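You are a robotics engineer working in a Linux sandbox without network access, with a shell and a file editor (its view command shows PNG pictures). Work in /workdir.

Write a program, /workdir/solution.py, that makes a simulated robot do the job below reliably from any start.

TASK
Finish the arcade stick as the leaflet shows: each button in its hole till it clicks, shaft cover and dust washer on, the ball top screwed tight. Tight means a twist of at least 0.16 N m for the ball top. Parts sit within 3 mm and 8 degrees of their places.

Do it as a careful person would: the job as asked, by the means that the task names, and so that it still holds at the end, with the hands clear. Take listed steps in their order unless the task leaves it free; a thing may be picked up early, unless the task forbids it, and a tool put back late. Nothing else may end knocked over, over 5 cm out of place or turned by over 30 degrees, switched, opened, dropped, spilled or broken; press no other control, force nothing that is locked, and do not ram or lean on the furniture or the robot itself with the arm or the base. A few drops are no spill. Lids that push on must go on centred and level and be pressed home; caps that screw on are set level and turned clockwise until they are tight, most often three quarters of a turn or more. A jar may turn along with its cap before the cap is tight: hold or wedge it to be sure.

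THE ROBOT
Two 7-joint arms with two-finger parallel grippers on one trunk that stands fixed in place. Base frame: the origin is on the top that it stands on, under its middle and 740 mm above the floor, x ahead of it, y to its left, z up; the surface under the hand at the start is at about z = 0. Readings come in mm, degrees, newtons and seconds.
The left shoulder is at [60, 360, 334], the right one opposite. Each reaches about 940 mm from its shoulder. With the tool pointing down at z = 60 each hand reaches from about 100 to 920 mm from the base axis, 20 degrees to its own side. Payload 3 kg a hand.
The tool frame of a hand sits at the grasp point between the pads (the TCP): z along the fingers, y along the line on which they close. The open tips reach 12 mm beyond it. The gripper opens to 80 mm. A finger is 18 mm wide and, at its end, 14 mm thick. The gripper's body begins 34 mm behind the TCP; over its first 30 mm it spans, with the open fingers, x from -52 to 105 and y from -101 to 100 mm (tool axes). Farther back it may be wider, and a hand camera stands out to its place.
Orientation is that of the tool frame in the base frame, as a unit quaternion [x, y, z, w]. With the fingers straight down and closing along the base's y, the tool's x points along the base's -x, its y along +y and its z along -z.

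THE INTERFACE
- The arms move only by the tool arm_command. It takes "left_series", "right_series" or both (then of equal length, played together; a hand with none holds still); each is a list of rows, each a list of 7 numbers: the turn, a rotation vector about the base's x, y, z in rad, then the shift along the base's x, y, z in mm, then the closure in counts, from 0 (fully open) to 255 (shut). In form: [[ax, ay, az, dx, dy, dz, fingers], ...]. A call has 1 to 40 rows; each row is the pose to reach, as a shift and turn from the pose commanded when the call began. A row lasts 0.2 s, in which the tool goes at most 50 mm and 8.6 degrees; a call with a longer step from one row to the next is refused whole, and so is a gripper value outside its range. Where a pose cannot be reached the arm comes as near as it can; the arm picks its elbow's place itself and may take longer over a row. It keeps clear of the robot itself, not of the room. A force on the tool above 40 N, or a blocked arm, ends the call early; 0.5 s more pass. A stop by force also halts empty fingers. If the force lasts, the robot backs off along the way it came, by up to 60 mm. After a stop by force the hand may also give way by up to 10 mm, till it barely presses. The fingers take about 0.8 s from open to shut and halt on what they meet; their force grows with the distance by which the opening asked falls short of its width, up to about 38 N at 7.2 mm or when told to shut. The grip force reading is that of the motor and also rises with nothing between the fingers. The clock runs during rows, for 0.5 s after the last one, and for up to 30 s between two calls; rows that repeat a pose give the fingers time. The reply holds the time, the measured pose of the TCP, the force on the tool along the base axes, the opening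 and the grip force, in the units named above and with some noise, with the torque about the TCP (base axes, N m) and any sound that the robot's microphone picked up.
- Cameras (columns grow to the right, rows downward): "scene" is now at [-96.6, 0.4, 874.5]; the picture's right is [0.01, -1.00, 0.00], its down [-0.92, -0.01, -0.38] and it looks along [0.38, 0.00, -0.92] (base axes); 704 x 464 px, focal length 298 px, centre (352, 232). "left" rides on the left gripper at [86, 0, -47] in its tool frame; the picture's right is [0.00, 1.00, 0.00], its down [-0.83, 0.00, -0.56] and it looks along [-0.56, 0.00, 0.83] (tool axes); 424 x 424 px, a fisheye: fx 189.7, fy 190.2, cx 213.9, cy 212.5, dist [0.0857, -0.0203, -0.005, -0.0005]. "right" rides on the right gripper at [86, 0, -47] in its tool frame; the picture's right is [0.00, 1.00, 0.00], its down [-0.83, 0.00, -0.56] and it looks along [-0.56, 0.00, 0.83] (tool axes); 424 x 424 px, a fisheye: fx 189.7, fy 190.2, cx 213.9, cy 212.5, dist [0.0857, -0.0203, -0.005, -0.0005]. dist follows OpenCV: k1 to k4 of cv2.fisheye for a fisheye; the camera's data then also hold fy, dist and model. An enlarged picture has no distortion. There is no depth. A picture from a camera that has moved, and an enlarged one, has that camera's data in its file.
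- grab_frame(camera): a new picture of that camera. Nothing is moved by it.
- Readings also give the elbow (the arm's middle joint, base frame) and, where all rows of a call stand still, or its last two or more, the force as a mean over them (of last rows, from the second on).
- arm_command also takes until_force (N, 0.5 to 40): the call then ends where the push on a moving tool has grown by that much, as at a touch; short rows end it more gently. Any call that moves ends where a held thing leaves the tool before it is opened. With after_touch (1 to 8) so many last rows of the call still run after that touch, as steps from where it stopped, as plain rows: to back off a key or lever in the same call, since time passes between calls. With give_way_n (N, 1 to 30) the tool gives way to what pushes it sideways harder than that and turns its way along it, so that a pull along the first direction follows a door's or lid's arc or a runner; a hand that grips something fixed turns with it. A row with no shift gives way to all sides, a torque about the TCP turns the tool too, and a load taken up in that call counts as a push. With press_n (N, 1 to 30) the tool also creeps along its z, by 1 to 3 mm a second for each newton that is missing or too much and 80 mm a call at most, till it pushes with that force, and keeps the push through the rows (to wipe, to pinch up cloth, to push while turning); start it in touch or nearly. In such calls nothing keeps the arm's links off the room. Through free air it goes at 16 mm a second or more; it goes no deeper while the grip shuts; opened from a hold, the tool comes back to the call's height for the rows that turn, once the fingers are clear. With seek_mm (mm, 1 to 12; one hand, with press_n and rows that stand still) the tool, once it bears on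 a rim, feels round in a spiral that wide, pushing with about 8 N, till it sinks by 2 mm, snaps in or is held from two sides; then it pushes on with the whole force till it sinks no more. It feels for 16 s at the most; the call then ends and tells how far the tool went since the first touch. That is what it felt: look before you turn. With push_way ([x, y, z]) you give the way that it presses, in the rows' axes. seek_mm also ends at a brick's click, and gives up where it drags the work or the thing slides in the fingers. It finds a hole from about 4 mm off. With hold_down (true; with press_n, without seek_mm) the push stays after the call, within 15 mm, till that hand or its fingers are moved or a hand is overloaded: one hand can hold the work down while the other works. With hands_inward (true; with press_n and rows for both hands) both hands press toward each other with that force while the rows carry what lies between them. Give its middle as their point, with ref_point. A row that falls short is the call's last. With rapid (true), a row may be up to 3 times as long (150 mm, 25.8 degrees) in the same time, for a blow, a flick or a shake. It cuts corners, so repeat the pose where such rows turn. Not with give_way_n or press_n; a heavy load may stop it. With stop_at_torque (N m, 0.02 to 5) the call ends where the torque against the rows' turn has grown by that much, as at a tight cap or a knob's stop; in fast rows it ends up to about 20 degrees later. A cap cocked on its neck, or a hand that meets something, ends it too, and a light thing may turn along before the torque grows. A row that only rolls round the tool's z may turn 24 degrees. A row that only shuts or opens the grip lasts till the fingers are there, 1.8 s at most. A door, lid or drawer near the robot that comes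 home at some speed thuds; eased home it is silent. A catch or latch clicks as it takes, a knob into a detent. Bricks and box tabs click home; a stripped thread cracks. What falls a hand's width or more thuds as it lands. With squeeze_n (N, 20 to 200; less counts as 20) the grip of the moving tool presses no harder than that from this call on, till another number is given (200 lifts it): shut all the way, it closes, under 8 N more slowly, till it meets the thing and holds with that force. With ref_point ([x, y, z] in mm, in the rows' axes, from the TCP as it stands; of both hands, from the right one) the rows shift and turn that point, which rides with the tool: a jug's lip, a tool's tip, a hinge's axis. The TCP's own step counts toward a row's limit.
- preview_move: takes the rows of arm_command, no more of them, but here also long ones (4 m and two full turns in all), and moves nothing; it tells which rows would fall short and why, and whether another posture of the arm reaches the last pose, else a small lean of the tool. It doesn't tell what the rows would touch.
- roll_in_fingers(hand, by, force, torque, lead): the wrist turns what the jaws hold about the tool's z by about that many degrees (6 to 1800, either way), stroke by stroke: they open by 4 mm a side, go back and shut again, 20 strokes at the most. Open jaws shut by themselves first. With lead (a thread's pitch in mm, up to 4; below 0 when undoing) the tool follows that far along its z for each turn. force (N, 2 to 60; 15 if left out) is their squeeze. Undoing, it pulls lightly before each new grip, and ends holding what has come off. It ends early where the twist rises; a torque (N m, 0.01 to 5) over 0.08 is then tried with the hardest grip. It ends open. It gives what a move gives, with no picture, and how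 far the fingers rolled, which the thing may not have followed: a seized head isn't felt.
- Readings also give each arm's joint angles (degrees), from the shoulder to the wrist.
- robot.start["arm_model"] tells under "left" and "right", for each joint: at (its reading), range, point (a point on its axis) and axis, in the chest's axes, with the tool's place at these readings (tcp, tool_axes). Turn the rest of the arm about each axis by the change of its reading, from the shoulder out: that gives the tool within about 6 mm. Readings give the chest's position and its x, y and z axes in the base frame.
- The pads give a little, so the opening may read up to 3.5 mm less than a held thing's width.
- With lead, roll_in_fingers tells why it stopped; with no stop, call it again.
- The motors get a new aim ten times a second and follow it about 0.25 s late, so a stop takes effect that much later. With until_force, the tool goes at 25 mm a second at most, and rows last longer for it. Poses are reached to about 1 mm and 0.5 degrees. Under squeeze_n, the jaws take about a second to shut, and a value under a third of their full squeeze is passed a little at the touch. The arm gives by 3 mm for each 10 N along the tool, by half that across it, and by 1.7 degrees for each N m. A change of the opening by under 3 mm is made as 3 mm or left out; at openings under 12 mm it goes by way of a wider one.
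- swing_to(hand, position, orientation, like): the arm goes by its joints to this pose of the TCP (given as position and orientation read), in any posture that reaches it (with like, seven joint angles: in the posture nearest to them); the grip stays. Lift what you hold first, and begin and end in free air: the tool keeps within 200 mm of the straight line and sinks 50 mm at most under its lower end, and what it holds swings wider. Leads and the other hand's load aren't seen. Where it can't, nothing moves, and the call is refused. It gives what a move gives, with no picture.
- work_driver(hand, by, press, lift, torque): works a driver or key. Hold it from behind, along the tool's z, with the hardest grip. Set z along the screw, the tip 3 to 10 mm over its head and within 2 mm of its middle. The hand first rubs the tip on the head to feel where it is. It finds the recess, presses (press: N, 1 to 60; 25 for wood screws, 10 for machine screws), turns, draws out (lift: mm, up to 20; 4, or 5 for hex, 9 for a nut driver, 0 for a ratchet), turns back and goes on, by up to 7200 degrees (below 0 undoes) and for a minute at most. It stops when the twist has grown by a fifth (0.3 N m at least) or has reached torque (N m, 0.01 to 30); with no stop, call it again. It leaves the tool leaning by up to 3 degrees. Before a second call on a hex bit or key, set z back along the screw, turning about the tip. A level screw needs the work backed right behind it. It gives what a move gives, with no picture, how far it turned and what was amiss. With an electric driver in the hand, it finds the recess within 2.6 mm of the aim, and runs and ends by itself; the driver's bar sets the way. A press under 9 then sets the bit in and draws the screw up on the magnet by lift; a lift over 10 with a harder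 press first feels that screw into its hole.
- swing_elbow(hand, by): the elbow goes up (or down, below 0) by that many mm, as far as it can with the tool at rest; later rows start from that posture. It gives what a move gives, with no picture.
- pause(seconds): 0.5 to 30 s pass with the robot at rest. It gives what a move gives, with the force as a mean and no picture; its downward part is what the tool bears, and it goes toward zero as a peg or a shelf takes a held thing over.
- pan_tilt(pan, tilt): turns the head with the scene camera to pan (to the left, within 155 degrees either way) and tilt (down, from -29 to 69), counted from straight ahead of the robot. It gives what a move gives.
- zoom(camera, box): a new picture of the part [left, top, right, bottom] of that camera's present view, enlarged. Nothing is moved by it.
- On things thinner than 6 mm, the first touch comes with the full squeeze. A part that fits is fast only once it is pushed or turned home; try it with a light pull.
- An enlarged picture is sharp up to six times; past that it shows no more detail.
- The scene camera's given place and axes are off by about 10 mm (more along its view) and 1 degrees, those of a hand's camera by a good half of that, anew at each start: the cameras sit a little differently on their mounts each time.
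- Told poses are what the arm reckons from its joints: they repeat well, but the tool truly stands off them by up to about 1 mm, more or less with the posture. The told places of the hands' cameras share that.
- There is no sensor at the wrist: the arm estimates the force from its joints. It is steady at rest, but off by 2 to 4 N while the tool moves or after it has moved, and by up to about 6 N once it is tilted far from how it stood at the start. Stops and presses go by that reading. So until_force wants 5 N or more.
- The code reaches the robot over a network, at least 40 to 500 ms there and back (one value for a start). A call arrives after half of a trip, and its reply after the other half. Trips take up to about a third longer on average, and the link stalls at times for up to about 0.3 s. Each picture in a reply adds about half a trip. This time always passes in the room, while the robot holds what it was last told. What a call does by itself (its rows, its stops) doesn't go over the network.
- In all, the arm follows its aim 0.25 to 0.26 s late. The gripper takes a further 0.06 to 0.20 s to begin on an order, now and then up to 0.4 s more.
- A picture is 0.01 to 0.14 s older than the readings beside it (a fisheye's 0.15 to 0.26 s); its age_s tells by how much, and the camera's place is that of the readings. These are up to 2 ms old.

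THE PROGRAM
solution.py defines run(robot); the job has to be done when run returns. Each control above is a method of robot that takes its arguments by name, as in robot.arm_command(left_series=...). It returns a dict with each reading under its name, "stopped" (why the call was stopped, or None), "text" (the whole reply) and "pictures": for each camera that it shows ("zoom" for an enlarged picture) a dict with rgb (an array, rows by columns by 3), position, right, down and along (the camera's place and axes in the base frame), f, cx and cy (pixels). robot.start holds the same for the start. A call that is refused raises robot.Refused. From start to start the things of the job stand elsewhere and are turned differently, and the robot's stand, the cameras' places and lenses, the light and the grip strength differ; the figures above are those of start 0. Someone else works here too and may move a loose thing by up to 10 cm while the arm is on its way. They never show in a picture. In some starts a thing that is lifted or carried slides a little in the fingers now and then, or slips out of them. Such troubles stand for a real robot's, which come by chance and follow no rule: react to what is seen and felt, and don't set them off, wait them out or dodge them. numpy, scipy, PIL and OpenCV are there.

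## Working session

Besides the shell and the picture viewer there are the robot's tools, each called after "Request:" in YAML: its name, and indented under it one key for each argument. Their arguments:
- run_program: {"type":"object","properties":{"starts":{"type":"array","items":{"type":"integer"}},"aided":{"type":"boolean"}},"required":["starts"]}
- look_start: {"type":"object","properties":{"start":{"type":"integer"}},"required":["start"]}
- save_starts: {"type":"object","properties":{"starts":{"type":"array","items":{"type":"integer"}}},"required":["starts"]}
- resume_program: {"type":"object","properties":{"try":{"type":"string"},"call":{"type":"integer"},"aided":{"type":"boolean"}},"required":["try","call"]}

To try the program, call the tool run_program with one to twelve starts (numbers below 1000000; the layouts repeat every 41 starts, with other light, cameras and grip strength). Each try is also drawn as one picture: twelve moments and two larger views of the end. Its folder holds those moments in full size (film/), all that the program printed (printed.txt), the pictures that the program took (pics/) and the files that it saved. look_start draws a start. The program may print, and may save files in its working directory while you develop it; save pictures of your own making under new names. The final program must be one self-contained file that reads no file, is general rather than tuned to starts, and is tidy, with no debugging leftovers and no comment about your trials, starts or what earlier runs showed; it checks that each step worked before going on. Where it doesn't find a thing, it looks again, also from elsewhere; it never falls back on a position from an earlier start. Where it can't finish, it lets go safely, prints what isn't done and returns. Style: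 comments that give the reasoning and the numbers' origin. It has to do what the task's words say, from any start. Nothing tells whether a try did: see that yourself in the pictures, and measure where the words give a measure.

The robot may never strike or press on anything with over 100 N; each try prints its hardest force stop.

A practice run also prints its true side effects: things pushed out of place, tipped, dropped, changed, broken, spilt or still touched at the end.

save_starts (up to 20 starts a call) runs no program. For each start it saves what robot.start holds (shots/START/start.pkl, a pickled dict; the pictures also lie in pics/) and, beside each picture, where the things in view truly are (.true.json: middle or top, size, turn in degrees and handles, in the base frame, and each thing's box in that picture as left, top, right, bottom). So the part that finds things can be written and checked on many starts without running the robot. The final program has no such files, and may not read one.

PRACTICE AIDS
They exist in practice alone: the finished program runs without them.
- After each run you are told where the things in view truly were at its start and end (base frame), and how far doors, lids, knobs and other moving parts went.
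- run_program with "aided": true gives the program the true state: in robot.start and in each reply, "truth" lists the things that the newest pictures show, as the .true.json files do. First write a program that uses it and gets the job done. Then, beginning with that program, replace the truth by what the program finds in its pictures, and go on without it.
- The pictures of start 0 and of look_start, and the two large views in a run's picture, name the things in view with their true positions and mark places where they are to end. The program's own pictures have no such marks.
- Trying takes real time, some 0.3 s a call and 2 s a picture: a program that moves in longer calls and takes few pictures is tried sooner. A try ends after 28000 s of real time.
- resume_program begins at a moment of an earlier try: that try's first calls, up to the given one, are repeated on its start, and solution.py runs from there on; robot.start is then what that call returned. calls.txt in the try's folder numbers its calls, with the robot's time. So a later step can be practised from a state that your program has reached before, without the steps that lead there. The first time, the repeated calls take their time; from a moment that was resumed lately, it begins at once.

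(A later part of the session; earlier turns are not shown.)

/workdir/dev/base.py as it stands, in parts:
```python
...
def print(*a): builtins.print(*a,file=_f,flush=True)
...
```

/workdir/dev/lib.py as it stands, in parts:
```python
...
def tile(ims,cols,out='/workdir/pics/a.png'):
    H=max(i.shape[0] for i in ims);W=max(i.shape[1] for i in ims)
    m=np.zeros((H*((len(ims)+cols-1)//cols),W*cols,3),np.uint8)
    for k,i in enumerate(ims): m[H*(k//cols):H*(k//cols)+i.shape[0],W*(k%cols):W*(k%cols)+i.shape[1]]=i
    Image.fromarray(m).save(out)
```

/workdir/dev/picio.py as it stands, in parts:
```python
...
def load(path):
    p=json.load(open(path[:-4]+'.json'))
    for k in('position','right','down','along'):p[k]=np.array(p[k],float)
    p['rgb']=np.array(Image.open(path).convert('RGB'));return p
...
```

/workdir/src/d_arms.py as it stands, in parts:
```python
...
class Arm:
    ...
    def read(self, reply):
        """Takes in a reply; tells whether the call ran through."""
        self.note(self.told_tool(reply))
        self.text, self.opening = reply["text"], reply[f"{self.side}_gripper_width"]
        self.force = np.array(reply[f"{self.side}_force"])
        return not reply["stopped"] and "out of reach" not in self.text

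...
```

```bash
cd /workdir; cat src/e_table.py; cat dev/lib.py dev/hook.py dev/build.sh dev/t3.py dev/t4.py dev/x1.py
```

```text
# ------------------------------------------------------------------------ the map of the table

CELL = 2.
MAP_X, MAP_Y = np.arange(-100, 760, CELL), np.arange(-800, 800, CELL)
MAP = grid(MAP_X, MAP_Y, [0.]).reshape(len(MAP_X), len(MAP_Y), 3)
# The stretch of table where parts may lie: between the arms, from the mast to the wall.
FIELD = grid([0., 590.], [-500., 480.], [0.])
# The mast and its clamp, and an arm's foot; measured in pictures.
MAST = [Box((-100, 50), (-46, 46), (0, 900)), Box((0, 84), (-28, 28), (0, 116))]
ARM_FOOT_RADIUS = 80.
WALL_X = 690.

# A patch of colour that may be a part.
Spot = namedtuple("Spot", "colour at")


def cells(points):
    """Map coordinates in OpenCV's order: column (y), then row (x)."""
    return ((points[..., :2] - [MAP_X[0], MAP_Y[0]]) / CELL)[..., ::-1]


def footprint(points):
    mask = np.zeros(MAP.shape[:2], np.uint8)
    cv2.fillConvexPoly(mask, cv2.convexHull(np.round(cells(points) * 16).astype(np.int32)), 1,
                       shift=4)
    return mask > 0


def grown(mask, by):
    return cv2.dilate(mask.astype(np.uint8), disc(by / CELL)) > 0


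def opened(mask, width):
    """Without what is narrower than width."""
    return cv2.morphologyEx(mask.astype(np.uint8), cv2.MORPH_OPEN, disc(width / CELL / 2)) > 0


def patches(mask, least, most):
    """The connected patches whose area lies between these many square mm."""
    count, labels, stats, _ = cv2.connectedComponentsWithStats(mask.astype(np.uint8))
    return [labels == k for k in range(1, count) if least < stats[k, 4] * CELL ** 2 < most]


def find_case(view, done, yaws=range(0, 360, 4)):
    """Matches a grey panel with marks at its holes against the picture, then fits its edges."""
    points = MAP[::2, ::2] + PANEL * UP
    rgb = cv2.resize(view.sample(MAP + PANEL * UP), points.shape[1::-1], None, 0, 0, cv2.INTER_AREA)
    seen, grey = view.shows(points), np.clip(rgb.mean(-1), 0, 255)
    usual = cv2.medianBlur(grey.astype(np.uint8), 15) + 10.
    panel = seen & (name_colours(rgb) == "white") & (grey < 1.5 * usual)
    marked = seen * np.clip(4 * np.abs(grey + 10 - usual) / usual + ~panel, 0, 1)
    ticks = 2 * CELL * np.arange(-45, 46)
    near = grid(ticks, ticks, [0.]).reshape(len(ticks), len(ticks), 3)
    seats = np.array([step.seat[:2] for step in STEPS])
    best = (-np.inf,)
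    for yaw in yaws:
        flat = (near @ turn(UP, yaw))[..., :2]
        outside = (np.abs(flat) - Case.HALF).max(-1)
        from_seat = np.linalg.norm(flat[..., None, :] - seats, axis=-1).min(-1)
        plain, rim, holes = (outside < -4) & (from_seat > 18), abs(outside - 12) < 8, from_seat < 13
        score = sum(cv2.filter2D(layer.astype(np.float32), -1, yes / yes.sum() - no / no.sum())
                    for layer, yes, no in ((panel, plain, rim), (marked, holes, plain)))
        top = np.unravel_index(score.argmax(), score.shape)
        if score[top] > best[0]:
            best = (score[top], Case(points[top], yaw, done))
    case = fit([view], best[1], (10, 10, 5), (0.01, 0.01, 5), (8, 6, 4, 3, 2, 2))
    return case if support([view], case) > 0.4 else None


def find_board(view, washer):
    boards = [Board(at_height(washer, 0), turn(UP, yaw)) for yaw in range(0, 360, 6)]
    board = max(boards, key=lambda b: support([view], b))
    return fit([view], board, (2, 2, 0.01), (0.01, 0.01, 5), (3, 2))


class Survey:
    """What one picture from above tells: spots that may be parts, and how high all else may be."""

    def __init__(self, view, case):
        rgb, seen = view.sample(MAP), view.shows(MAP)

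        def shadow(points):
            return footprint(view.at + (points - view.at) * view.at[2] / (view.at[2] - points[:, 2:]))

        wood = seen & (name_colours(rgb) == "table")
        names = name_colours(rgb, np.median(chroma(rgb[wood]), 0) - COLOUR_VALUES[0])
        wood, grey = seen & (names == "table"), rgb.mean(-1)
        on_case = shadow(case.block().skin(300))
        panel = shadow(case.world(grid(*np.outer(Case.HALF - 4, [-1, 1]), [0.])))
        fitted = np.any([shadow(part.skin()) for part in case.fittings()], 0)
        mast = shadow(np.vstack([MAST[1].skin(300), grid([-60., 55.], [-55., 55.], [0., 120.])]))
        free, explained = seen & ~grown(fitted, 4), grown(on_case | mast, 5)
        self.spots = []

        def add(colour, patch, height):
            # Seen from aside, a part's middle stands nearer the camera than its patch on the map.
            z = height + (PANEL if panel[patch].mean() > 0.6 else 0)
            place = MAP[patch].mean(0)
            self.spots.append(Spot(colour, place + (view.at - place) * z / view.at[2]))

        for colour in ("red", "orange", "yellow", "green", "blue"):
            for patch in patches(opened(free & (names == colour), 12), 200, 4000):
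                # Printed buttons on the leaflet have no table round them.
                if (wood | on_case)[grown(patch, 12) & ~grown(patch, 4)].mean() > 0.25:
                    explained |= grown(patch, 8)
                    for piece in self.split(patch):
                        add(colour, piece, 15)
        # White parts are grey patches too small to be furniture, or bright ones on the panel.
        other = seen & ~wood & ~explained
        pale = other & ~grown(opened(other, 50), 2) & (grey > 0.4 * np.median(grey[wood]))
        if panel[seen].any():
            pale |= opened(free & panel & ~grown(names != "white", 2)
                           & (grey > 1.5 * np.median(grey[panel & seen])), 8)
        for patch in patches(opened(grown(pale, 2), 10), 150, 2200):
            if (wood | explained)[grown(patch, 10) & ~grown(patch, 3)].mean() > 0.6:
                large = patch.sum() * CELL ** 2 > 950
                add("washer" if large else "cover", patch, 23 if large else 12)
                other &= ~grown(patch, 4)
        self.guess = self.guess_heights(opened(other, 8))

    @staticmethod
    def split(patch):
        """Two parts of one colour may touch; one covers 1500 square mm at the most."""
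        if patch.sum() * CELL ** 2 < 1700:
            return [patch]
        offsets = MAP - MAP[patch].mean(0)
        ahead = offsets @ np.linalg.svd(offsets[patch], full_matrices=False)[2][0] > 0
        return [patch & ahead, patch & ~ahead]

    @staticmethod
    def guess_heights(other):
        """One picture gives no heights, so these err on the high side: the things on the rack
        stand a little in from its edge and are 105 mm high at most, and the leaflets at the back
        lean away from their feet and are 265 mm high."""
        inward = cv2.distanceTransform(other.astype(np.uint8), cv2.DIST_L2, 5) * CELL
        behind = np.zeros(other.shape, np.float32)
        for row in np.flatnonzero(MAP_X > 420):
            beyond = MAP_X[row] > FIELD[:, 0].max() - 10
            behind[row] = (behind[row - 1] + CELL) * (other[row] | beyond & (behind[row - 1] > 0))
        return np.maximum(np.minimum(5 * inward, 108), np.minimum(2.8 * behind, 270))
import glob,pickle,sys,numpy as np,cv2
from PIL import Image
np.set_printoptions(precision=2,suppress=True,linewidth=200)
exec(''.join(open(f).read() for f in sorted(glob.glob('/workdir/src/*.py'))))
def mkview(p,corr=None,screens=()):
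    axes=np.column_stack([p['right'],p['down'],p['along']]);u,_,vt=np.linalg.svd(axes);axes=u@vt
    return View(cv2.GaussianBlur(p['rgb'].astype(np.float32),(0,0),0.7),p['position'],axes,p['f'],(p['cx'],p['cy']),screens)
def overlay(view,bodies,scale=1,reach=1.5,screens=(),text='',gain=1.0,crop=None):
    im=cv2.resize(np.clip(view.rgb*gain,0,255).astype(np.uint8),None,fx=scale,fy=scale,interpolation=cv2.INTER_CUBIC)
    allp=[]
    for b in bodies:
        pts,n,off,sure=trace(view,b,reach,screens)
        for p,q,s in zip(view.pixels(pts)*scale,view.pixels(pts+n*off[:,None])*scale,sure):
            cv2.circle(im,(int(p[0]),int(p[1])),1,(0,255,255) if s>.5 else (255,0,255),-1)
            if s>.5: cv2.line(im,(int(p[0]),int(p[1])),(int(q[0]),int(q[1])),(255,255,255),1)
        allp.append(view.pixels(pts)*scale)
    if crop:
        a=np.vstack(allp+[view.pixels(bodies[0].at)[None]*scale]);c=(a.min(0)+a.max(0))/2;h=max(40,(a.max(0)-a.min(0)).max()*.65)
        im=cv2.resize(cv2.getRectSubPix(im,(int(2*h),int(2*h)),(float(c[0]),float(c[1]))),(crop,crop),interpolation=cv2.INTER_AREA)
    for k,t in enumerate(text.split('\n')): cv2.putText(im,t,(3,12+13*k),0,.4,(255,255,0))
    return im
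def tile(ims,cols,out='/workdir/pics/a.png'):
    H=max(i.shape[0] for i in ims);W=max(i.shape[1] for i in ims)
    m=np.zeros((H*((len(ims)+cols-1)//cols),W*cols,3),np.uint8)
    for k,i in enumerate(ims): m[H*(k//cols):H*(k//cols)+i.shape[0],W*(k%cols):W*(k%cols)+i.shape[1]]=i
    Image.fromarray(m).save(out)


# ---- development only
import builtins as _b, pickle as _pk, time as _t, traceback as _tb
np.set_printoptions(precision=2,suppress=True,linewidth=200)
_log=open('log.txt','w')
def log(*a): _b.print(*a,file=_log,flush=True)
def _extra(r): return ' | '.join(l for l in r['text'].split('\n') if not l.startswith(('left_','right_','time_s','chest','head','stops so')))
class Proxy:
    def __init__(s,robot):
        s._r=robot;s.start=robot.start;s.Refused=robot.Refused;s._f=open('calls.pkl','wb');s.n=0;s.truth=robot.start.get('truth');s._dump('start',{},robot.start)
    def _dump(s,name,kw,r): _pk.dump((name,kw,dict(r)),s._f);s._f.flush()
    def __getattr__(s,name):
        def call(**kw):
            s.n+=1
            try: r=getattr(s._r,name)(**kw)
            except s.Refused as e:
                log(f'  [{s.n}] REFUSED',name,e);s._dump(name,kw,{'refused':str(e)});raise
            s._dump(name,kw,r)
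            if r.get('truth'): s.truth=r['truth']
            side='left' if 'left_series' in kw or kw.get('hand')=='left' else 'right'
            o={k:v for k,v in kw.items() if 'series' not in k and k!='box'}
            if 'time_s' in r: log(f"  [{s.n}] {r['time_s']}s {name[:3]} {side[0]} {len(kw.get(side+'_series',[]))} {o or ''} at",r[side+'_position'],'f',r[side+'_force'],'tz',r[side+'_ft_torque'][2],'w',r[side+'_gripper_width'],_extra(r)[:260])
            elif name=='preview_move': log(f'  [{s.n}] preview',side[0],_extra(r)[:150])
            else: log(f'  [{s.n}]',name,o)
            return r
        return call
#!/bin/bash
# usage: build.sh [extra files...]  -> solution.py = src + extras
cd /workdir; cat src/*.py "$@" > solution.py; python3 -m py_compile solution.py && wc -l solution.py
exec(open('dev/lib.py').read())
L=[e for e in pickle.load(open('runs/007_start0/log.pkl','rb')) if e['tag'] in('case','holes')]
a=np.radians(34.17);MO=Body([86,0,-47.],np.array([[0,1,0],[-np.cos(a),0,-np.sin(a)],[-np.sin(a),0,np.cos(a)]]).T)
for mode in('told','tool'):
  for side in('right','left'):
    E=[e for e in L if e['side']==side];base=[]
    for e in E:
        v=mkview(e['pic'])
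        if mode=='tool': v=v.placed(MO.carried_by(Body(e['p'],e['R'])).at)
        base.append(v)
    err=np.zeros(6);case=Case([320,-15],-90,[]);st=np.zeros(12);sp=np.r_[8,8,8,.02,.02,.02,10,10,1,1e-5,1e-5,.05]
    def corr(v): t=Body(err[:3],spin(err[3:])).carried_by(v);return v.placed(t.at,t.axes)
    for reach in(10,8,5,3,2,1.5,1,1):
        rows=[];O=[];S=[]
        for b in base:
            v=corr(b);p,n,o,s=trace(v,case,reach)
            rows.append(np.hstack([-levers(p,n,v.at)@np.kron(np.eye(2),v.axes),levers(p,n,case.at)]));O.append(o);S.append(s)
        d=robust_step(np.vstack(rows),np.concatenate(O),np.concatenate(S),reach,sp,st);st+=d;err+=d[:6];case=case.moved(d[6:])
    res=np.array([fit([corr(b)],case,(3,3,3),(.001,.001,.001),(1.5,1,1)).at-case.at for b in base])
    print(mode,side,err[:3],np.degrees(err[3:]),case.at,round(heading(case.axes[:,0]),2),'rms',res.std(0),'support',round(support([corr(b) for b in base],case),2))
    if mode=='told':
        D=np.array([b.at-MO.carried_by(Body(e['p'],e['R'])).at for b,e in zip(base,E)]);print(np.hstack([np.array([e['p'] for e in E]),D,res])[::2])
tile([overlay(corr(b),[case],scale=2) for b in base[:2]],2)
v=corr(base[0]);s=6
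us=np.arange(-140,140,1/s);vs=np.arange(-55,-95,-1/s)
ims=[]
for b in (base[0],base[2],base[4]):
    im=np.clip(corr(b).sample(case.world(us[None,:,None]*EX+vs[:,None,None]*EY))*1.4,0,255).astype(np.uint8)
    for u in range(-140,140,10): cv2.line(im,((u+140)*s,0),((u+140)*s,8),(0,255,0));cv2.putText(im,str(u),((u+140)*s,18),0,.3,(0,255,0))
    for w in range(-55,-95,-1): cv2.line(im,(800,(-55-w)*s),(810 if w%5 else 830,(-55-w)*s),(0,255,0)); w%5 or cv2.putText(im,str(w),(832,(-55-w)*s+3),0,.3,(0,255,0))
    ims.append(im)
tile(ims,1)
exec(open('dev/lib.py').read())
import time,json
ims=[]
for s in (1,4,6,9,10,14,17,18):
    S=pickle.load(open(f'runs/013_start{s}/survey.pkl','rb'));v=mkview(S[0][0]);tr={o['name']+str(o['centre']):o for p,t in S for o in t}
    t=time.time();c=find_case(v,[]);t1=time.time();sv=Survey(v,c);t2=time.time()
    w=[p for p in sv.spots if p.colour=='washer'];b=find_board(v,w[0].at) if w else None
    print(s,c.at,round(heading(c.axes[:,0]),1),round(support([v],c),2),b and (round(heading(b.axes[:,0])),round(support([v],b),2)),[o['yaw'] for o in tr.values() if 'washer' in o['name']],'t',round(t1-t,1),round(t2-t1,1),round(time.time()-t2,1),' '.join(sorted(p.colour[:3] for p in sv.spots)))
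    im=np.clip(v.sample(MAP),0,255).astype(np.uint8);im[...,2]=np.clip(im[...,2]+sv.guess*.9,0,255)
    for p in sv.spots: cv2.circle(im,tuple(int(x) for x in cells(p.at)),9,(255,255,255),1)
    for P in [c.world(np.array([[-1,-1,0],[1,-1,0],[1,1,0],[-1,1,0]])*[132,87,0])]+([b.corners()] if b else []): cv2.polylines(im,[cells(P).astype(np.int32)],True,(0,255,0))
    ims.append(cv2.resize(im[370:30:-1,670:130:-1],None,fx=1.4,fy=1.4))
tile(ims,2)
d=pickle.load(open('shots/0/start.pkl','rb'))['pictures']['scene'];v=mkview(d)
print(v.on_level(np.array([[301,65.5],[445,65.]]),265),v.on_level(np.array([[299,166.],[441,168]]),0))
def run(robot):
    robot=Proxy(robot)
    L,R=Arm(robot,'left'),Arm(robot,'right')
    L.camera.error=np.r_[L.mount.axes.T@[-2.1,2.29,-2.41],L.mount.axes.T@[-.0077,-.0055,.0085]]
    R.camera.error=np.r_[R.mount.axes.T@[-4.84,1.34,9.18],R.mount.axes.T@[-.0078,-.0036,.0075]]
    out=[]
    def shot(arm,at,r,tag,other=None):
        v=arm.look(around(np.array(at,float),r))
        out.append(dict(tag=tag,rgb=v.rgb.astype(np.uint8),at=v.at,axes=v.axes,f=v.f,c=v.centre,tool=(arm.tool.at,arm.tool.axes,arm.opening),other=other and (other.tool.at,other.tool.axes,other.opening)))
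        _pk.dump(out,open('views.pkl','wb'))
    for a in(L,R): a.go(Pose([400,a.pose.at[1],400],0),a.home)
    # which looker poses are in reach
    for H,K in((L,R),(R,L)):
        for yaw in(60,90,120):
            for pitch in(-90,-75,-60):
                p=Pose([330,K.sign*70,215],-K.sign*yaw,pitch)
                log(K.side,yaw,pitch,K.reaches(Pose([380,K.sign*200,300],-K.sign*yaw,0),p))
    def show(H,K,tag,off):
        hp=Pose([330,H.sign*40,200],-H.sign*90)
        H.go(Pose(at_height(H.pose.at,200),H.pose.yaw),hp)
        c=H.tool.world([0,0,off]);shot(H,c,32,tag+' own')
        for pitch,dz,d in((-60,0,130),(-90,-75,120)):
            p=Pose([0,0,0],-K.sign*90,pitch);p=p.placed(c+[0,K.sign*d,dz]-K.eye(p).at)
            log('looker',p.at,K.go(Pose([330,K.sign*200,300],-K.sign*90,-30),p) if pitch==-60 else K.go(p))
            shot(K,c,28,tag,H)
        K.go(Pose([330,K.sign*200,300],-K.sign*90,-30),K.home)
    for H,K,tag,xy,z,off,w,yaw in((R,L,'large',(421,-183),30,16,45,0),(R,L,'small',(84,91),30,16,40,180),(L,R,'ball',(170,98),19,3.5,47,-90),(L,R,'cover',(296,224),27,13.5,25,-180)):
        H.set_jaws(w)
        g=Pose([*xy,z],yaw)
        H.go(Pose([380,0,250],yaw),g.raised(200),g.raised(60));shot(H,[*xy,14],40,tag+' hover')
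        H.go(g,pace=6,until_force=8);shot(H,[*xy,14],32,tag+' open');H.set_jaws(0);shot(H,[*xy,14],32,tag+' shut')
        show(H,K,tag,off)
        H.go(g.raised(170),g.raised(10));H.go(g,pace=2,until_force=8);H.set_jaws(w);H.go(g.raised(200),Pose([380,0,250],yaw),H.home)
```

View /workdir/start0/pics/000_scene.png

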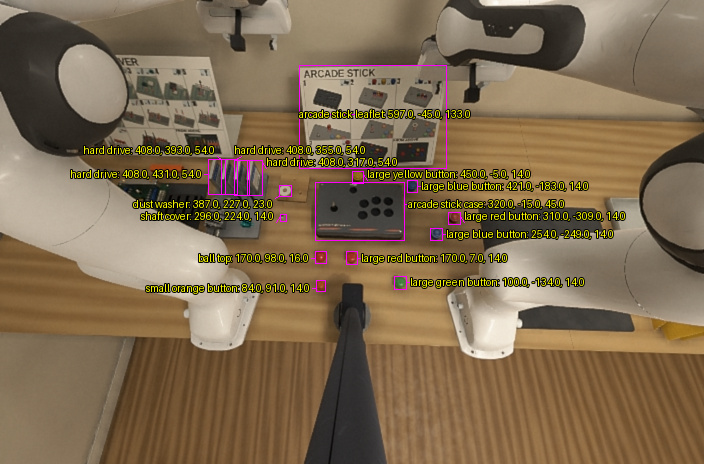

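```bash
cd /workdir; python3 dev/t4.py; python3 - <<'E'
import pickle
S=pickle.load(open('runs/013_start1/survey.pkl','rb'))
print(S[0][0]['rgb'].shape,S[0][0]['f'])
for o in S[0][1]: print(o)
E
```

```text
1 [203.11 -67.53  44.29] 107.9 0.89 (-23, np.float64(0.24)) [-88.0] t 0.7 0.3 0.1 blu cov cov cov gre ora red red red was was was was yel
4 [155.44 -13.98  60.69] 79.1 0.9 (-88, np.float64(0.66)) [-88.0] t 0.7 0.3 0.1 blu blu cov cov gre ora red red red was yel
6 [272.24  44.72  69.62] -89.3 0.95 (-85, np.float64(0.28)) [-89.0] t 0.7 0.3 0.1 blu blu cov cov cov cov cov gre red red red was was
9 [304.35  23.04  45.45] 6.5 0.92 (120, np.float64(0.19)) [-87.0] t 0.7 0.3 0.1 blu blu cov cov cov gre ora red red red was was was was
10 [239.71  95.53  53.65] -159.9 0.95 (-120, np.float64(0.16)) [-75.0] t 0.7 0.3 0.1 blu cov cov cov cov cov gre ora red red red was was
14 [338.22  49.39  55.98] -91.2 0.93 (-102, np.float64(0.22)) [-90.0] t 0.7 0.3 0.1 blu blu cov cov cov gre ora red red red was was
17 [257.34 -21.77  58.72] -89.1 0.94 (-76, np.float64(0.64)) [-77.0] t 0.7 0.3 0.1 blu blu cov cov cov cov cov cov cov gre ora red red red was
18 [270.42 -76.49  46.1 ] -91.5 0.9 (-47, np.float64(0.19)) [-77.0] t 0.7 0.3 0.1 blu cov cov cov cov gre ora red red red was was yel
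[[ 673.95  152.66  265.  ]
 [ 678.84 -262.35  265.  ]] [[ 514.18  190.      0.  ]
 [ 509.29 -305.69    0.  ]]
(464, 704, 3) 631.5
{'name': 'arcade stick case', 'centre': [204.0, -72.0, 45.0], 'size': [264.0, 174.0, 89.0], 'yaw': 106.0, 'tilt': 0, 'foot_top_z': [0.0, 89.0]}
{'name': 'shaft cover', 'centre': [364.0, 55.0, 14.0], 'size': [13.0, 13.0, 27.0], 'yaw': -48.0, 'tilt': 0, 'foot_top_z': [0.0, 27.0]}
{'name': 'dust washer', 'centre': [310.0, 182.0, 23.0], 'size': [38.0, 38.0, 2.0], 'yaw': -88.0, 'tilt': 0, 'foot_top_z': [22.0, 24.0]}
{'name': 'large blue button', 'centre': [218.0, -312.0, 14.0], 'size': [33.0, 33.0, 29.0], 'yaw': -44.0, 'tilt': 0, 'foot_top_z': [0.0, 29.0]}
{'name': 'large yellow button', 'centre': [89.0, 135.0, 14.0], 'size': [33.0, 33.0, 29.0], 'yaw': 17.0, 'tilt': 0, 'foot_top_z': [0.0, 29.0]}
{'name': 'large red button', 'centre': [361.0, -377.0, 14.0], 'size': [33.0, 33.0, 29.0], 'yaw': -109.0, 'tilt': 0, 'foot_top_z': [0.0, 29.0]}
{'name': 'large green button', 'centre': [406.0, -170.0, 14.0], 'size': [33.0, 33.0, 29.0], 'yaw': -33.0, 'tilt': 0, 'foot_top_z': [0.0, 29.0]}
{'name': 'large red button', 'centre': [327.0, -288.0, 14.0], 'size': [33.0, 33.0, 29.0], 'yaw': -27.0, 'tilt': 0, 'foot_top_z': [0.0, 29.0]}
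{'name': 'large blue button', 'centre': [434.0, -259.0, 14.0], 'size': [33.0, 33.0, 29.0], 'yaw': 112.0, 'tilt': 0, 'foot_top_z': [0.0, 29.0]}
{'name': 'small orange button', 'centre': [514.0, 213.0, 14.0], 'size': [27.0, 27.0, 29.0], 'yaw': -36.0, 'tilt': 0, 'foot_top_z': [0.0, 29.0]}
{'name': 'ball top', 'centre': [193.0, 122.0, 16.0], 'size': [35.0, 35.0, 33.0], 'yaw': 42.0, 'tilt': 0, 'foot_top_z': [0.0, 33.0]}
{'name': 'server frame', 'centre': [320.0, 585.0, 25.0], 'size': [300.0, 190.0, 49.0], 'yaw': -90.0, 'tilt': 0, 'foot_top_z': [0.0, 49.0]}
{'name': 'card holder', 'centre': [340.0, 847.0, 11.0], 'size': [160.0, 230.0, 22.0], 'yaw': -90.0, 'tilt': 0, 'foot_top_z': [0.0, 22.0]}
```

```bash
cd /workdir; python3 - <<'E'
exec(open('dev/lib.py').read())
ims=[]
for s in (1,6,10,18):
    S=pickle.load(open(f'runs/013_start{s}/survey.pkl','rb'));ims.append(cv2.resize(S[0][0]['rgb'],None,fx=1.4,fy=1.4,interpolation=cv2.INTER_CUBIC))
tile(ims,2)
E
```

```text
(no output)
```

View /workdir/pics/a.png

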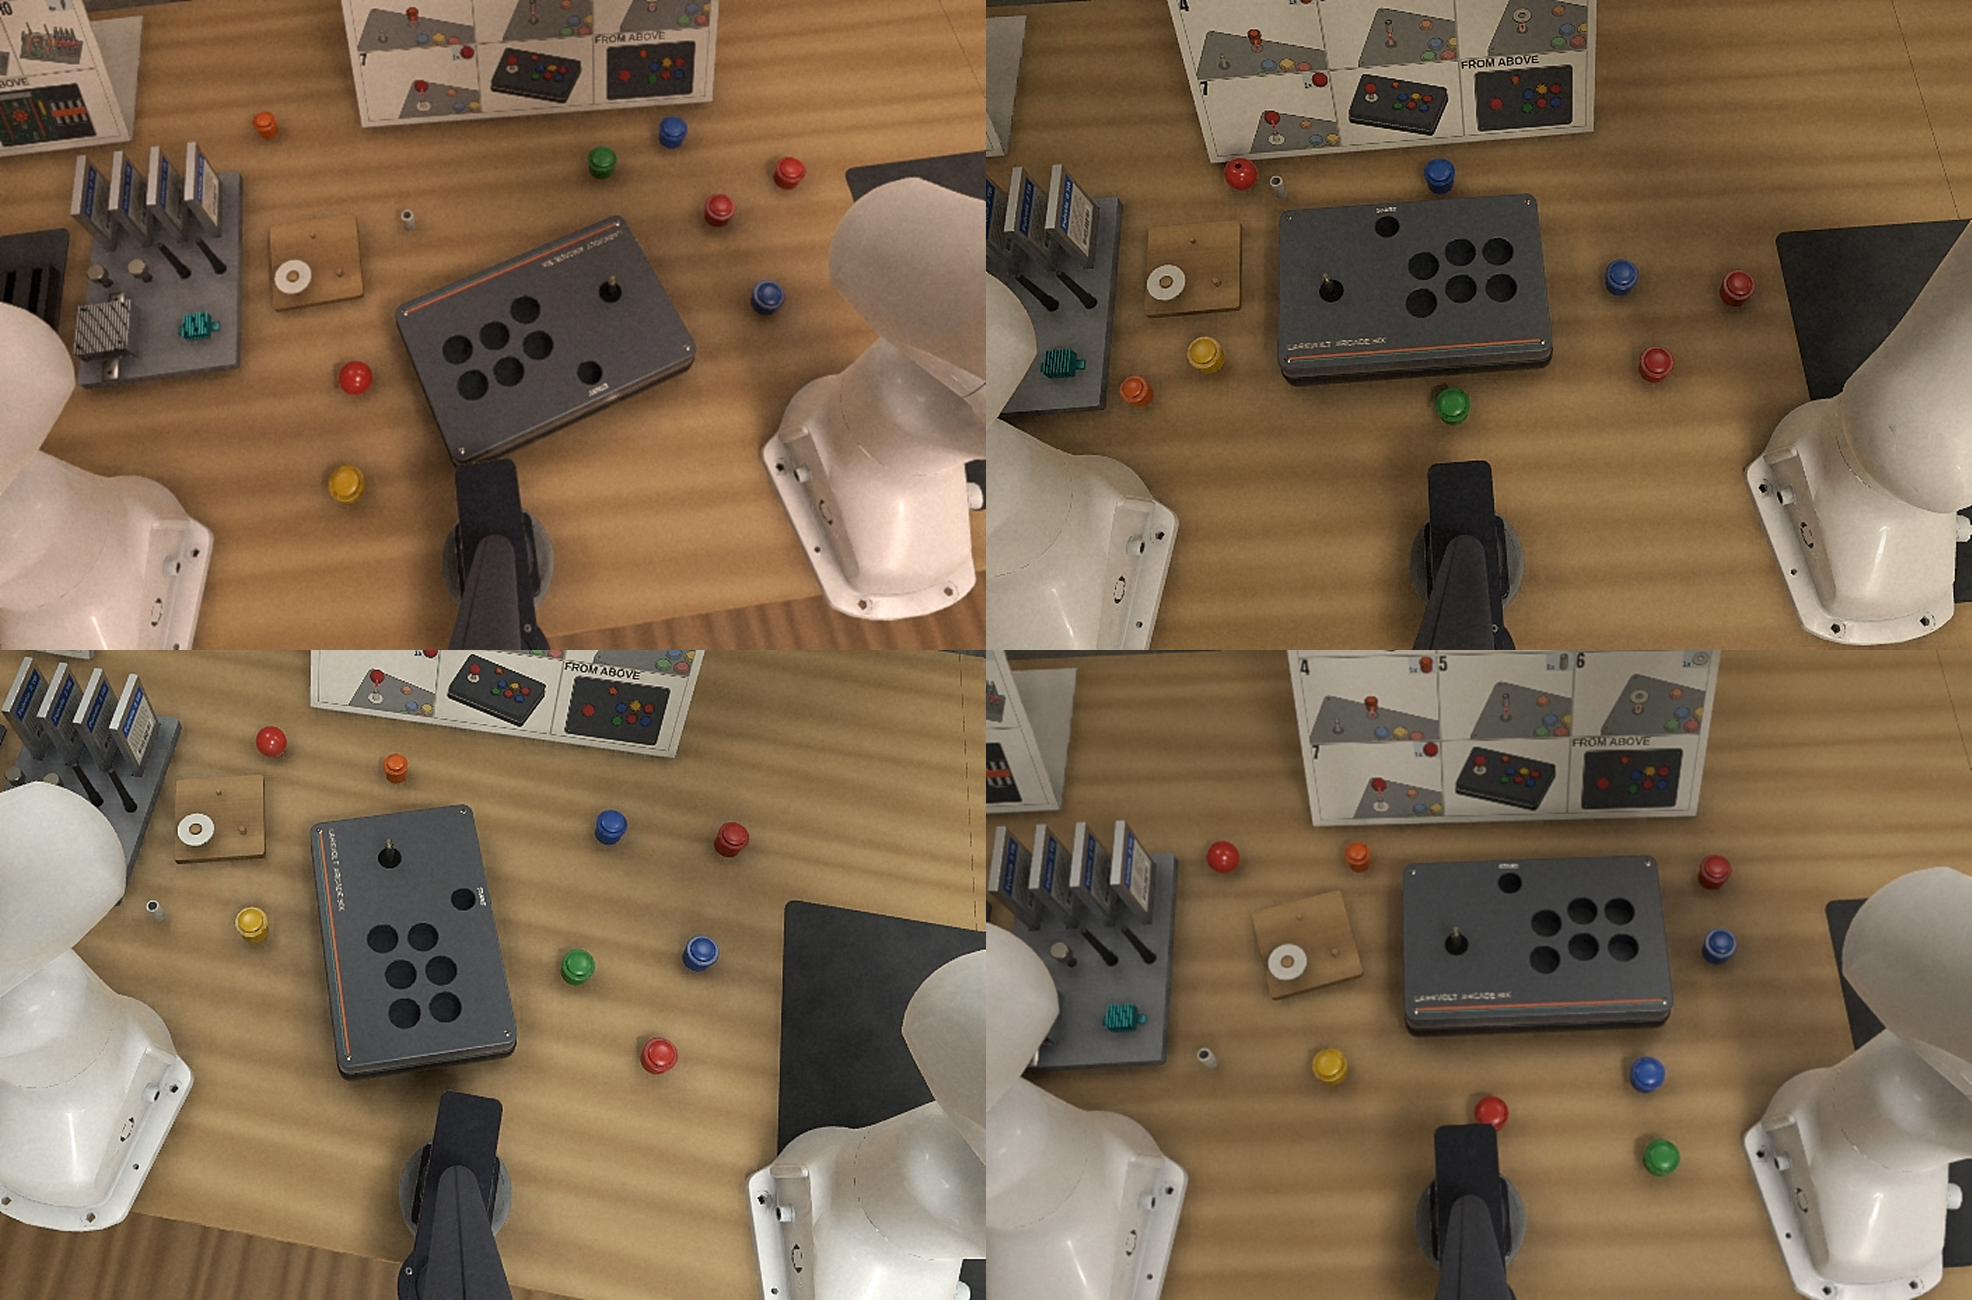

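```bash
cd /workdir; for r in 009 010 011 012; do echo == $r; ls runs/${r}_start0 | tr '\n' ' '; done; echo; cut -c1-420 runs/010_start0/printed.txt | tail -32; echo; cut -c1-420 runs/012_start0/printed.txt | tail -20;  cut -c1-420 runs/011_start0/printed.txt | tail -20
```

```text
== 009
calls.txt film film.png log.pkl log.txt pics printed.txt solution.py == 010
calls.txt film film.png log.pkl log.txt pics printed.txt solution.py == 011
calls.txt film film.png log.pkl log.txt pics printed.txt reach.pkl solution.py == 012
calls.txt film film.png log.txt pics printed.txt reach.pkl solution.py 
```

```bash
cd /workdir; grep -n -i "roll\|snap\|seek" runs/009_start0/log.txt runs/010_start0/log.txt | cut -c1-520 | tail -22; tail -45 runs/010_start0/log.txt | cut -c1-260
```

```text
runs/009_start0/log.txt:57:right go [344. -64.  70.] -> [343.9 -63.7  73.3] err [-0.1  0.3  3.3] 0.0 f [-6.1  4.3 16.2] w 0.0 heard: snap t 83.3
runs/010_start0/log.txt:33:heard: snap [343.6 -63.8  73.1] [-9.8 -5.6 20.9] 44.8
runs/010_start0/log.txt:48:heard: snap [332.5 -26.6  73.2] [-4.4 -6.  22.2] 66.0
runs/010_start0/log.txt:82:fingers rolled: 1050.0 | strokes: 7 [310.8  63.1 108. ] [ -65.8   -5.   118.   156.2    3.5   25.  -191. ] [1.4 0.7 1.5] 50.4 195.8
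runs/010_start0/log.txt:83:fingers rolled: 900.0 | strokes: 6 [309.9  63.5 107.2] [ -66.1   -4.8  118.3  156.5    0.9   24.3 -189.6] [ 0.  -0.3  2.3] 50.4 260.7
runs/010_start0/log.txt:84:fingers rolled: 312.0 | strokes: 4 | stopped: the twist at the wrist rose to the torque asked for [309.9  63.9 111.5] [ -49.4   -7.3  103.   156.6    9.8   25.  -128.9] [ 1.5 -0.8  1.3] 49.6 299.1
right go [ 421. -183.  110.] -> [ 420.2 -183.3  102.7] err [-0.8 -0.3 -7.3] 0.16 f [-2.9  2.   0.5] w 31.9  t 53.6
right go [332. -27. 110.] -> [331.  -26.9 103. ] err [-1.   0.1 -7. ] 0.2 f [-1.9  1.6 -1. ] w 31.9  t 55.2
right go [332. -27.  85.] -> [332.2 -27.5  77.9] err [ 0.2 -0.5 -7.1] 0.11 f [-3.7  2.8 -1.5] w 31.9  t 56.8
right go [332. -27.  74.] -> [331.8 -27.   72.8] err [-0.2  0.  -1.2] 0.16 f [-2.7  0.6  1. ] w 31.9 stopped in row 7 (right hand): the force on the tool changed by as much as was asked; the commanded pose now lies on the row's line, as far along as the tool g
right grip 42 -> 42.0 0.0 [-2.7  1.9  1.2] 
right go [332. -27. 100.] -> [331.8 -27.8  99.6] err [-0.2 -0.8 -0.4] 0.11 f [-3.2 -0.7  0.2] w 42.0  t 60.7
right grip 0 -> 0.0 28.6 [-2.6  0.1  0.1] 
right go [332. -27.  78.] -> [332.  -27.2  85.5] err [ 0.  -0.2  7.5] 0.16 f [-3.2  1.2  1.3] w 0.0 stopped in row 2 (right hand): the force on the tool passed its limit at 40 N (the readings are from after the stop); the commanded pose is now the measured one
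heard: snap [332.5 -26.6  73.2] [-4.4 -6.  22.2] 66.0
right go [332. -27. 100.] -> [331.2 -27.8  92.1] err [-0.8 -0.8 -7.9] 0.16 f [-1.2  0.8 -0.5] w 0.0  t 66.8
right go [ 450 -330  350] -> [ 449.6 -330.9  342.2] err [-0.4 -0.9 -7.8] 0.2 f [-3.6  3.2 -0.1] w 0.0  t 69.9
left go [296. 224. 300.] -> [295.8 224.2 299.8] err [-0.2  0.2 -0.2] 0.34 f [1.1 0.5 3. ] w 80.1  t 72.9
left grip 40 -> 40.0 0.1 [1.  0.5 3.1] 
left go [296. 224.  60.] -> [296.  223.8  59.8] err [ 0.  -0.2 -0.2] 0.23 f [0.2 0.2 2.2] w 40.0  t 77.2
left go [296. 224.  27.] -> [295.8 224.1  27. ] err [-0.2  0.1  0. ] 0.23 f [0.2 0.8 1. ] w 40.0  t 78.8
left grip 0 -> 12.3 20.5 [0.2 0.7 0.9] 
left go [296. 224. 135.] -> [295.9 224.3 135.2] err [-0.1  0.3  0.2] 0.18 f [ 1.  -0.5  1.1] w 12.3  t 82.1
left go [312.  63. 135.] -> [311.4  63.6 134.9] err [-0.6  0.6 -0.1] 0.23 f [ 1.1 -0.4  1.4] w 12.3  t 84.5
left go [312.  63. 119.] -> [311.3  63.2 119.4] err [-0.7  0.2  0.4] 0.23 f [ 0.  -0.9  1.2] w 12.3  t 86.2
left go [312.  63.  80.] -> [311.8  63.2  80.1] err [-0.2  0.2  0.1] 0.23 f [0.6 0.2 2.2] w 12.3  t 92.1
left grip 30 -> 30.5 0.0 [0.7 0.1 2.3] 
left go [312.  63. 130.] -> [311.2  63.2 130.2] err [-0.8  0.2  0.2] 0.3 f [1.2 0.4 1.2] w 30.5  t 94.3
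left go [387. 227. 150.] -> [386.7 227.  150. ] err [-0.3  0.   0. ] 0.23 f [0.2 0.8 1.5] w 30.5  t 96.7
left grip 55 -> 55.4 0.0 [0.2 0.7 1.4] 
left go [387. 227.  60.] -> [386.5 227.   59.2] err [-0.5  0.  -0.8] 0.23 f [1.5 0.8 1.5] w 55.4  t 99.2
left go [387. 227.  31.] -> [388.4 231.4  46.2] err [ 1.4  4.4 15.2] 5.31 f [0.9 0.7 3. ] w 55.4 stopped in row 4 (left hand): the force on the tool passed its limit at 44 N (the readings are from after the stop); the commanded pose is now the measured one t 1
left grip 0 -> 0.0 17.6 [1.6 0.2 6.6] 
left go [387. 227. 135.] -> [386.8 226.3 134.8] err [-0.2 -0.7 -0.2] 1.0 f [ 0.9 -0.5  2.4] w 0.0  t 105.1
left go [312.  63. 135.] -> [312.7  63.7 134.9] err [ 0.7  0.7 -0.1] 0.84 f [1.3 0.2 3.6] w 0.0  t 107.5
left go [312.  63. 100.] -> [312.3  63.  101.5] err [0.3 0.  1.5] 0.84 f [0.1 1.7 5.3] w 0.0  t 109.8
left go [312.  63.  66.] -> [312.1  62.9 101.5] err [ 0.1 -0.1 35.5] 0.94 f [0.4 0.6 2.4] w 0.0 stopped in row 3 (left hand): the force on the tool changed by as much as was asked; the commanded pose now lies on the row's line, as far along as the tool got t 1
left grip 50 -> 50.1 0.1 [0.8 0.8 1.5] 
left go [312.  63. 130.] -> [312.6  63.5 129.6] err [ 0.6  0.5 -0.4] 0.11 f [ 1.  -0.3  2.2] w 50.1  t 113.3
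left go [170.  98. 150.] -> [169.8  98.8 149.8] err [-0.2  0.8 -0.2] 0.36 f [0.6 0.8 1. ] w 50.1  t 114.8
left grip 55 -> 55.2 0.0 [1.  0.5 1.1] 
left go [170.  98.  60.] -> [169.7  97.8  59.8] err [-0.3 -0.2 -0.2] 0.16 f [ 0.8 -0.2  1.7] w 55.2  t 117.8
left go [170.  98.  18.] -> [169.5  98.   18.5] err [-0.5  0.   0.5] 0.41 f [0.  0.4 4. ] w 55.2  t 120.2
left grip 0 -> 32.5 38.7 [0.3 0.3 2.4] 
left go [170.  98. 135.] -> [168.9  98.3 135.2] err [-1.1  0.3  0.2] 0.41 f [ 1.6 -0.9 -0.6] w 32.5  t 122.7
left go [312.  63. 135.] -> [312.   63.1 135.2] err [0.  0.1 0.2] 0.26 f [1.7 0.8 1.3] w 32.5  t 124.0
left go [312.  63. 110.] -> [311.2  63.1 110.1] err [-0.8  0.1  0.1] 0.41 f [0.4 0.2 2.4] w 32.5  t 125.9
left go [312.  63.  95.] -> [311.5  63.3 104.1] err [-0.5  0.3  9.1] 0.57 f [ 0.2 -0.6 -1.8] w 32.5 stopped in row 10 (left hand): the force on the tool changed by as much as was asked; the commanded pose now lies on the row's line, as far along as the tool go
fingers rolled: 1050.0 | strokes: 7 [310.8  63.1 108. ] [ -65.8   -5.   118.   156.2    3.5   25.  -191. ] [1.4 0.7 1.5] 50.4 195.8
fingers rolled: 900.0 | strokes: 6 [309.9  63.5 107.2] [ -66.1   -4.8  118.3  156.5    0.9   24.3 -189.6] [ 0.  -0.3  2.3] 50.4 260.7
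fingers rolled: 312.0 | strokes: 4 | stopped: the twist at the wrist rose to the torque asked for [309.9  63.9 111.5] [ -49.4   -7.3  103.   156.6    9.8   25.  -128.9] [ 1.5 -0.8  1.3] 49.6 299.1
```

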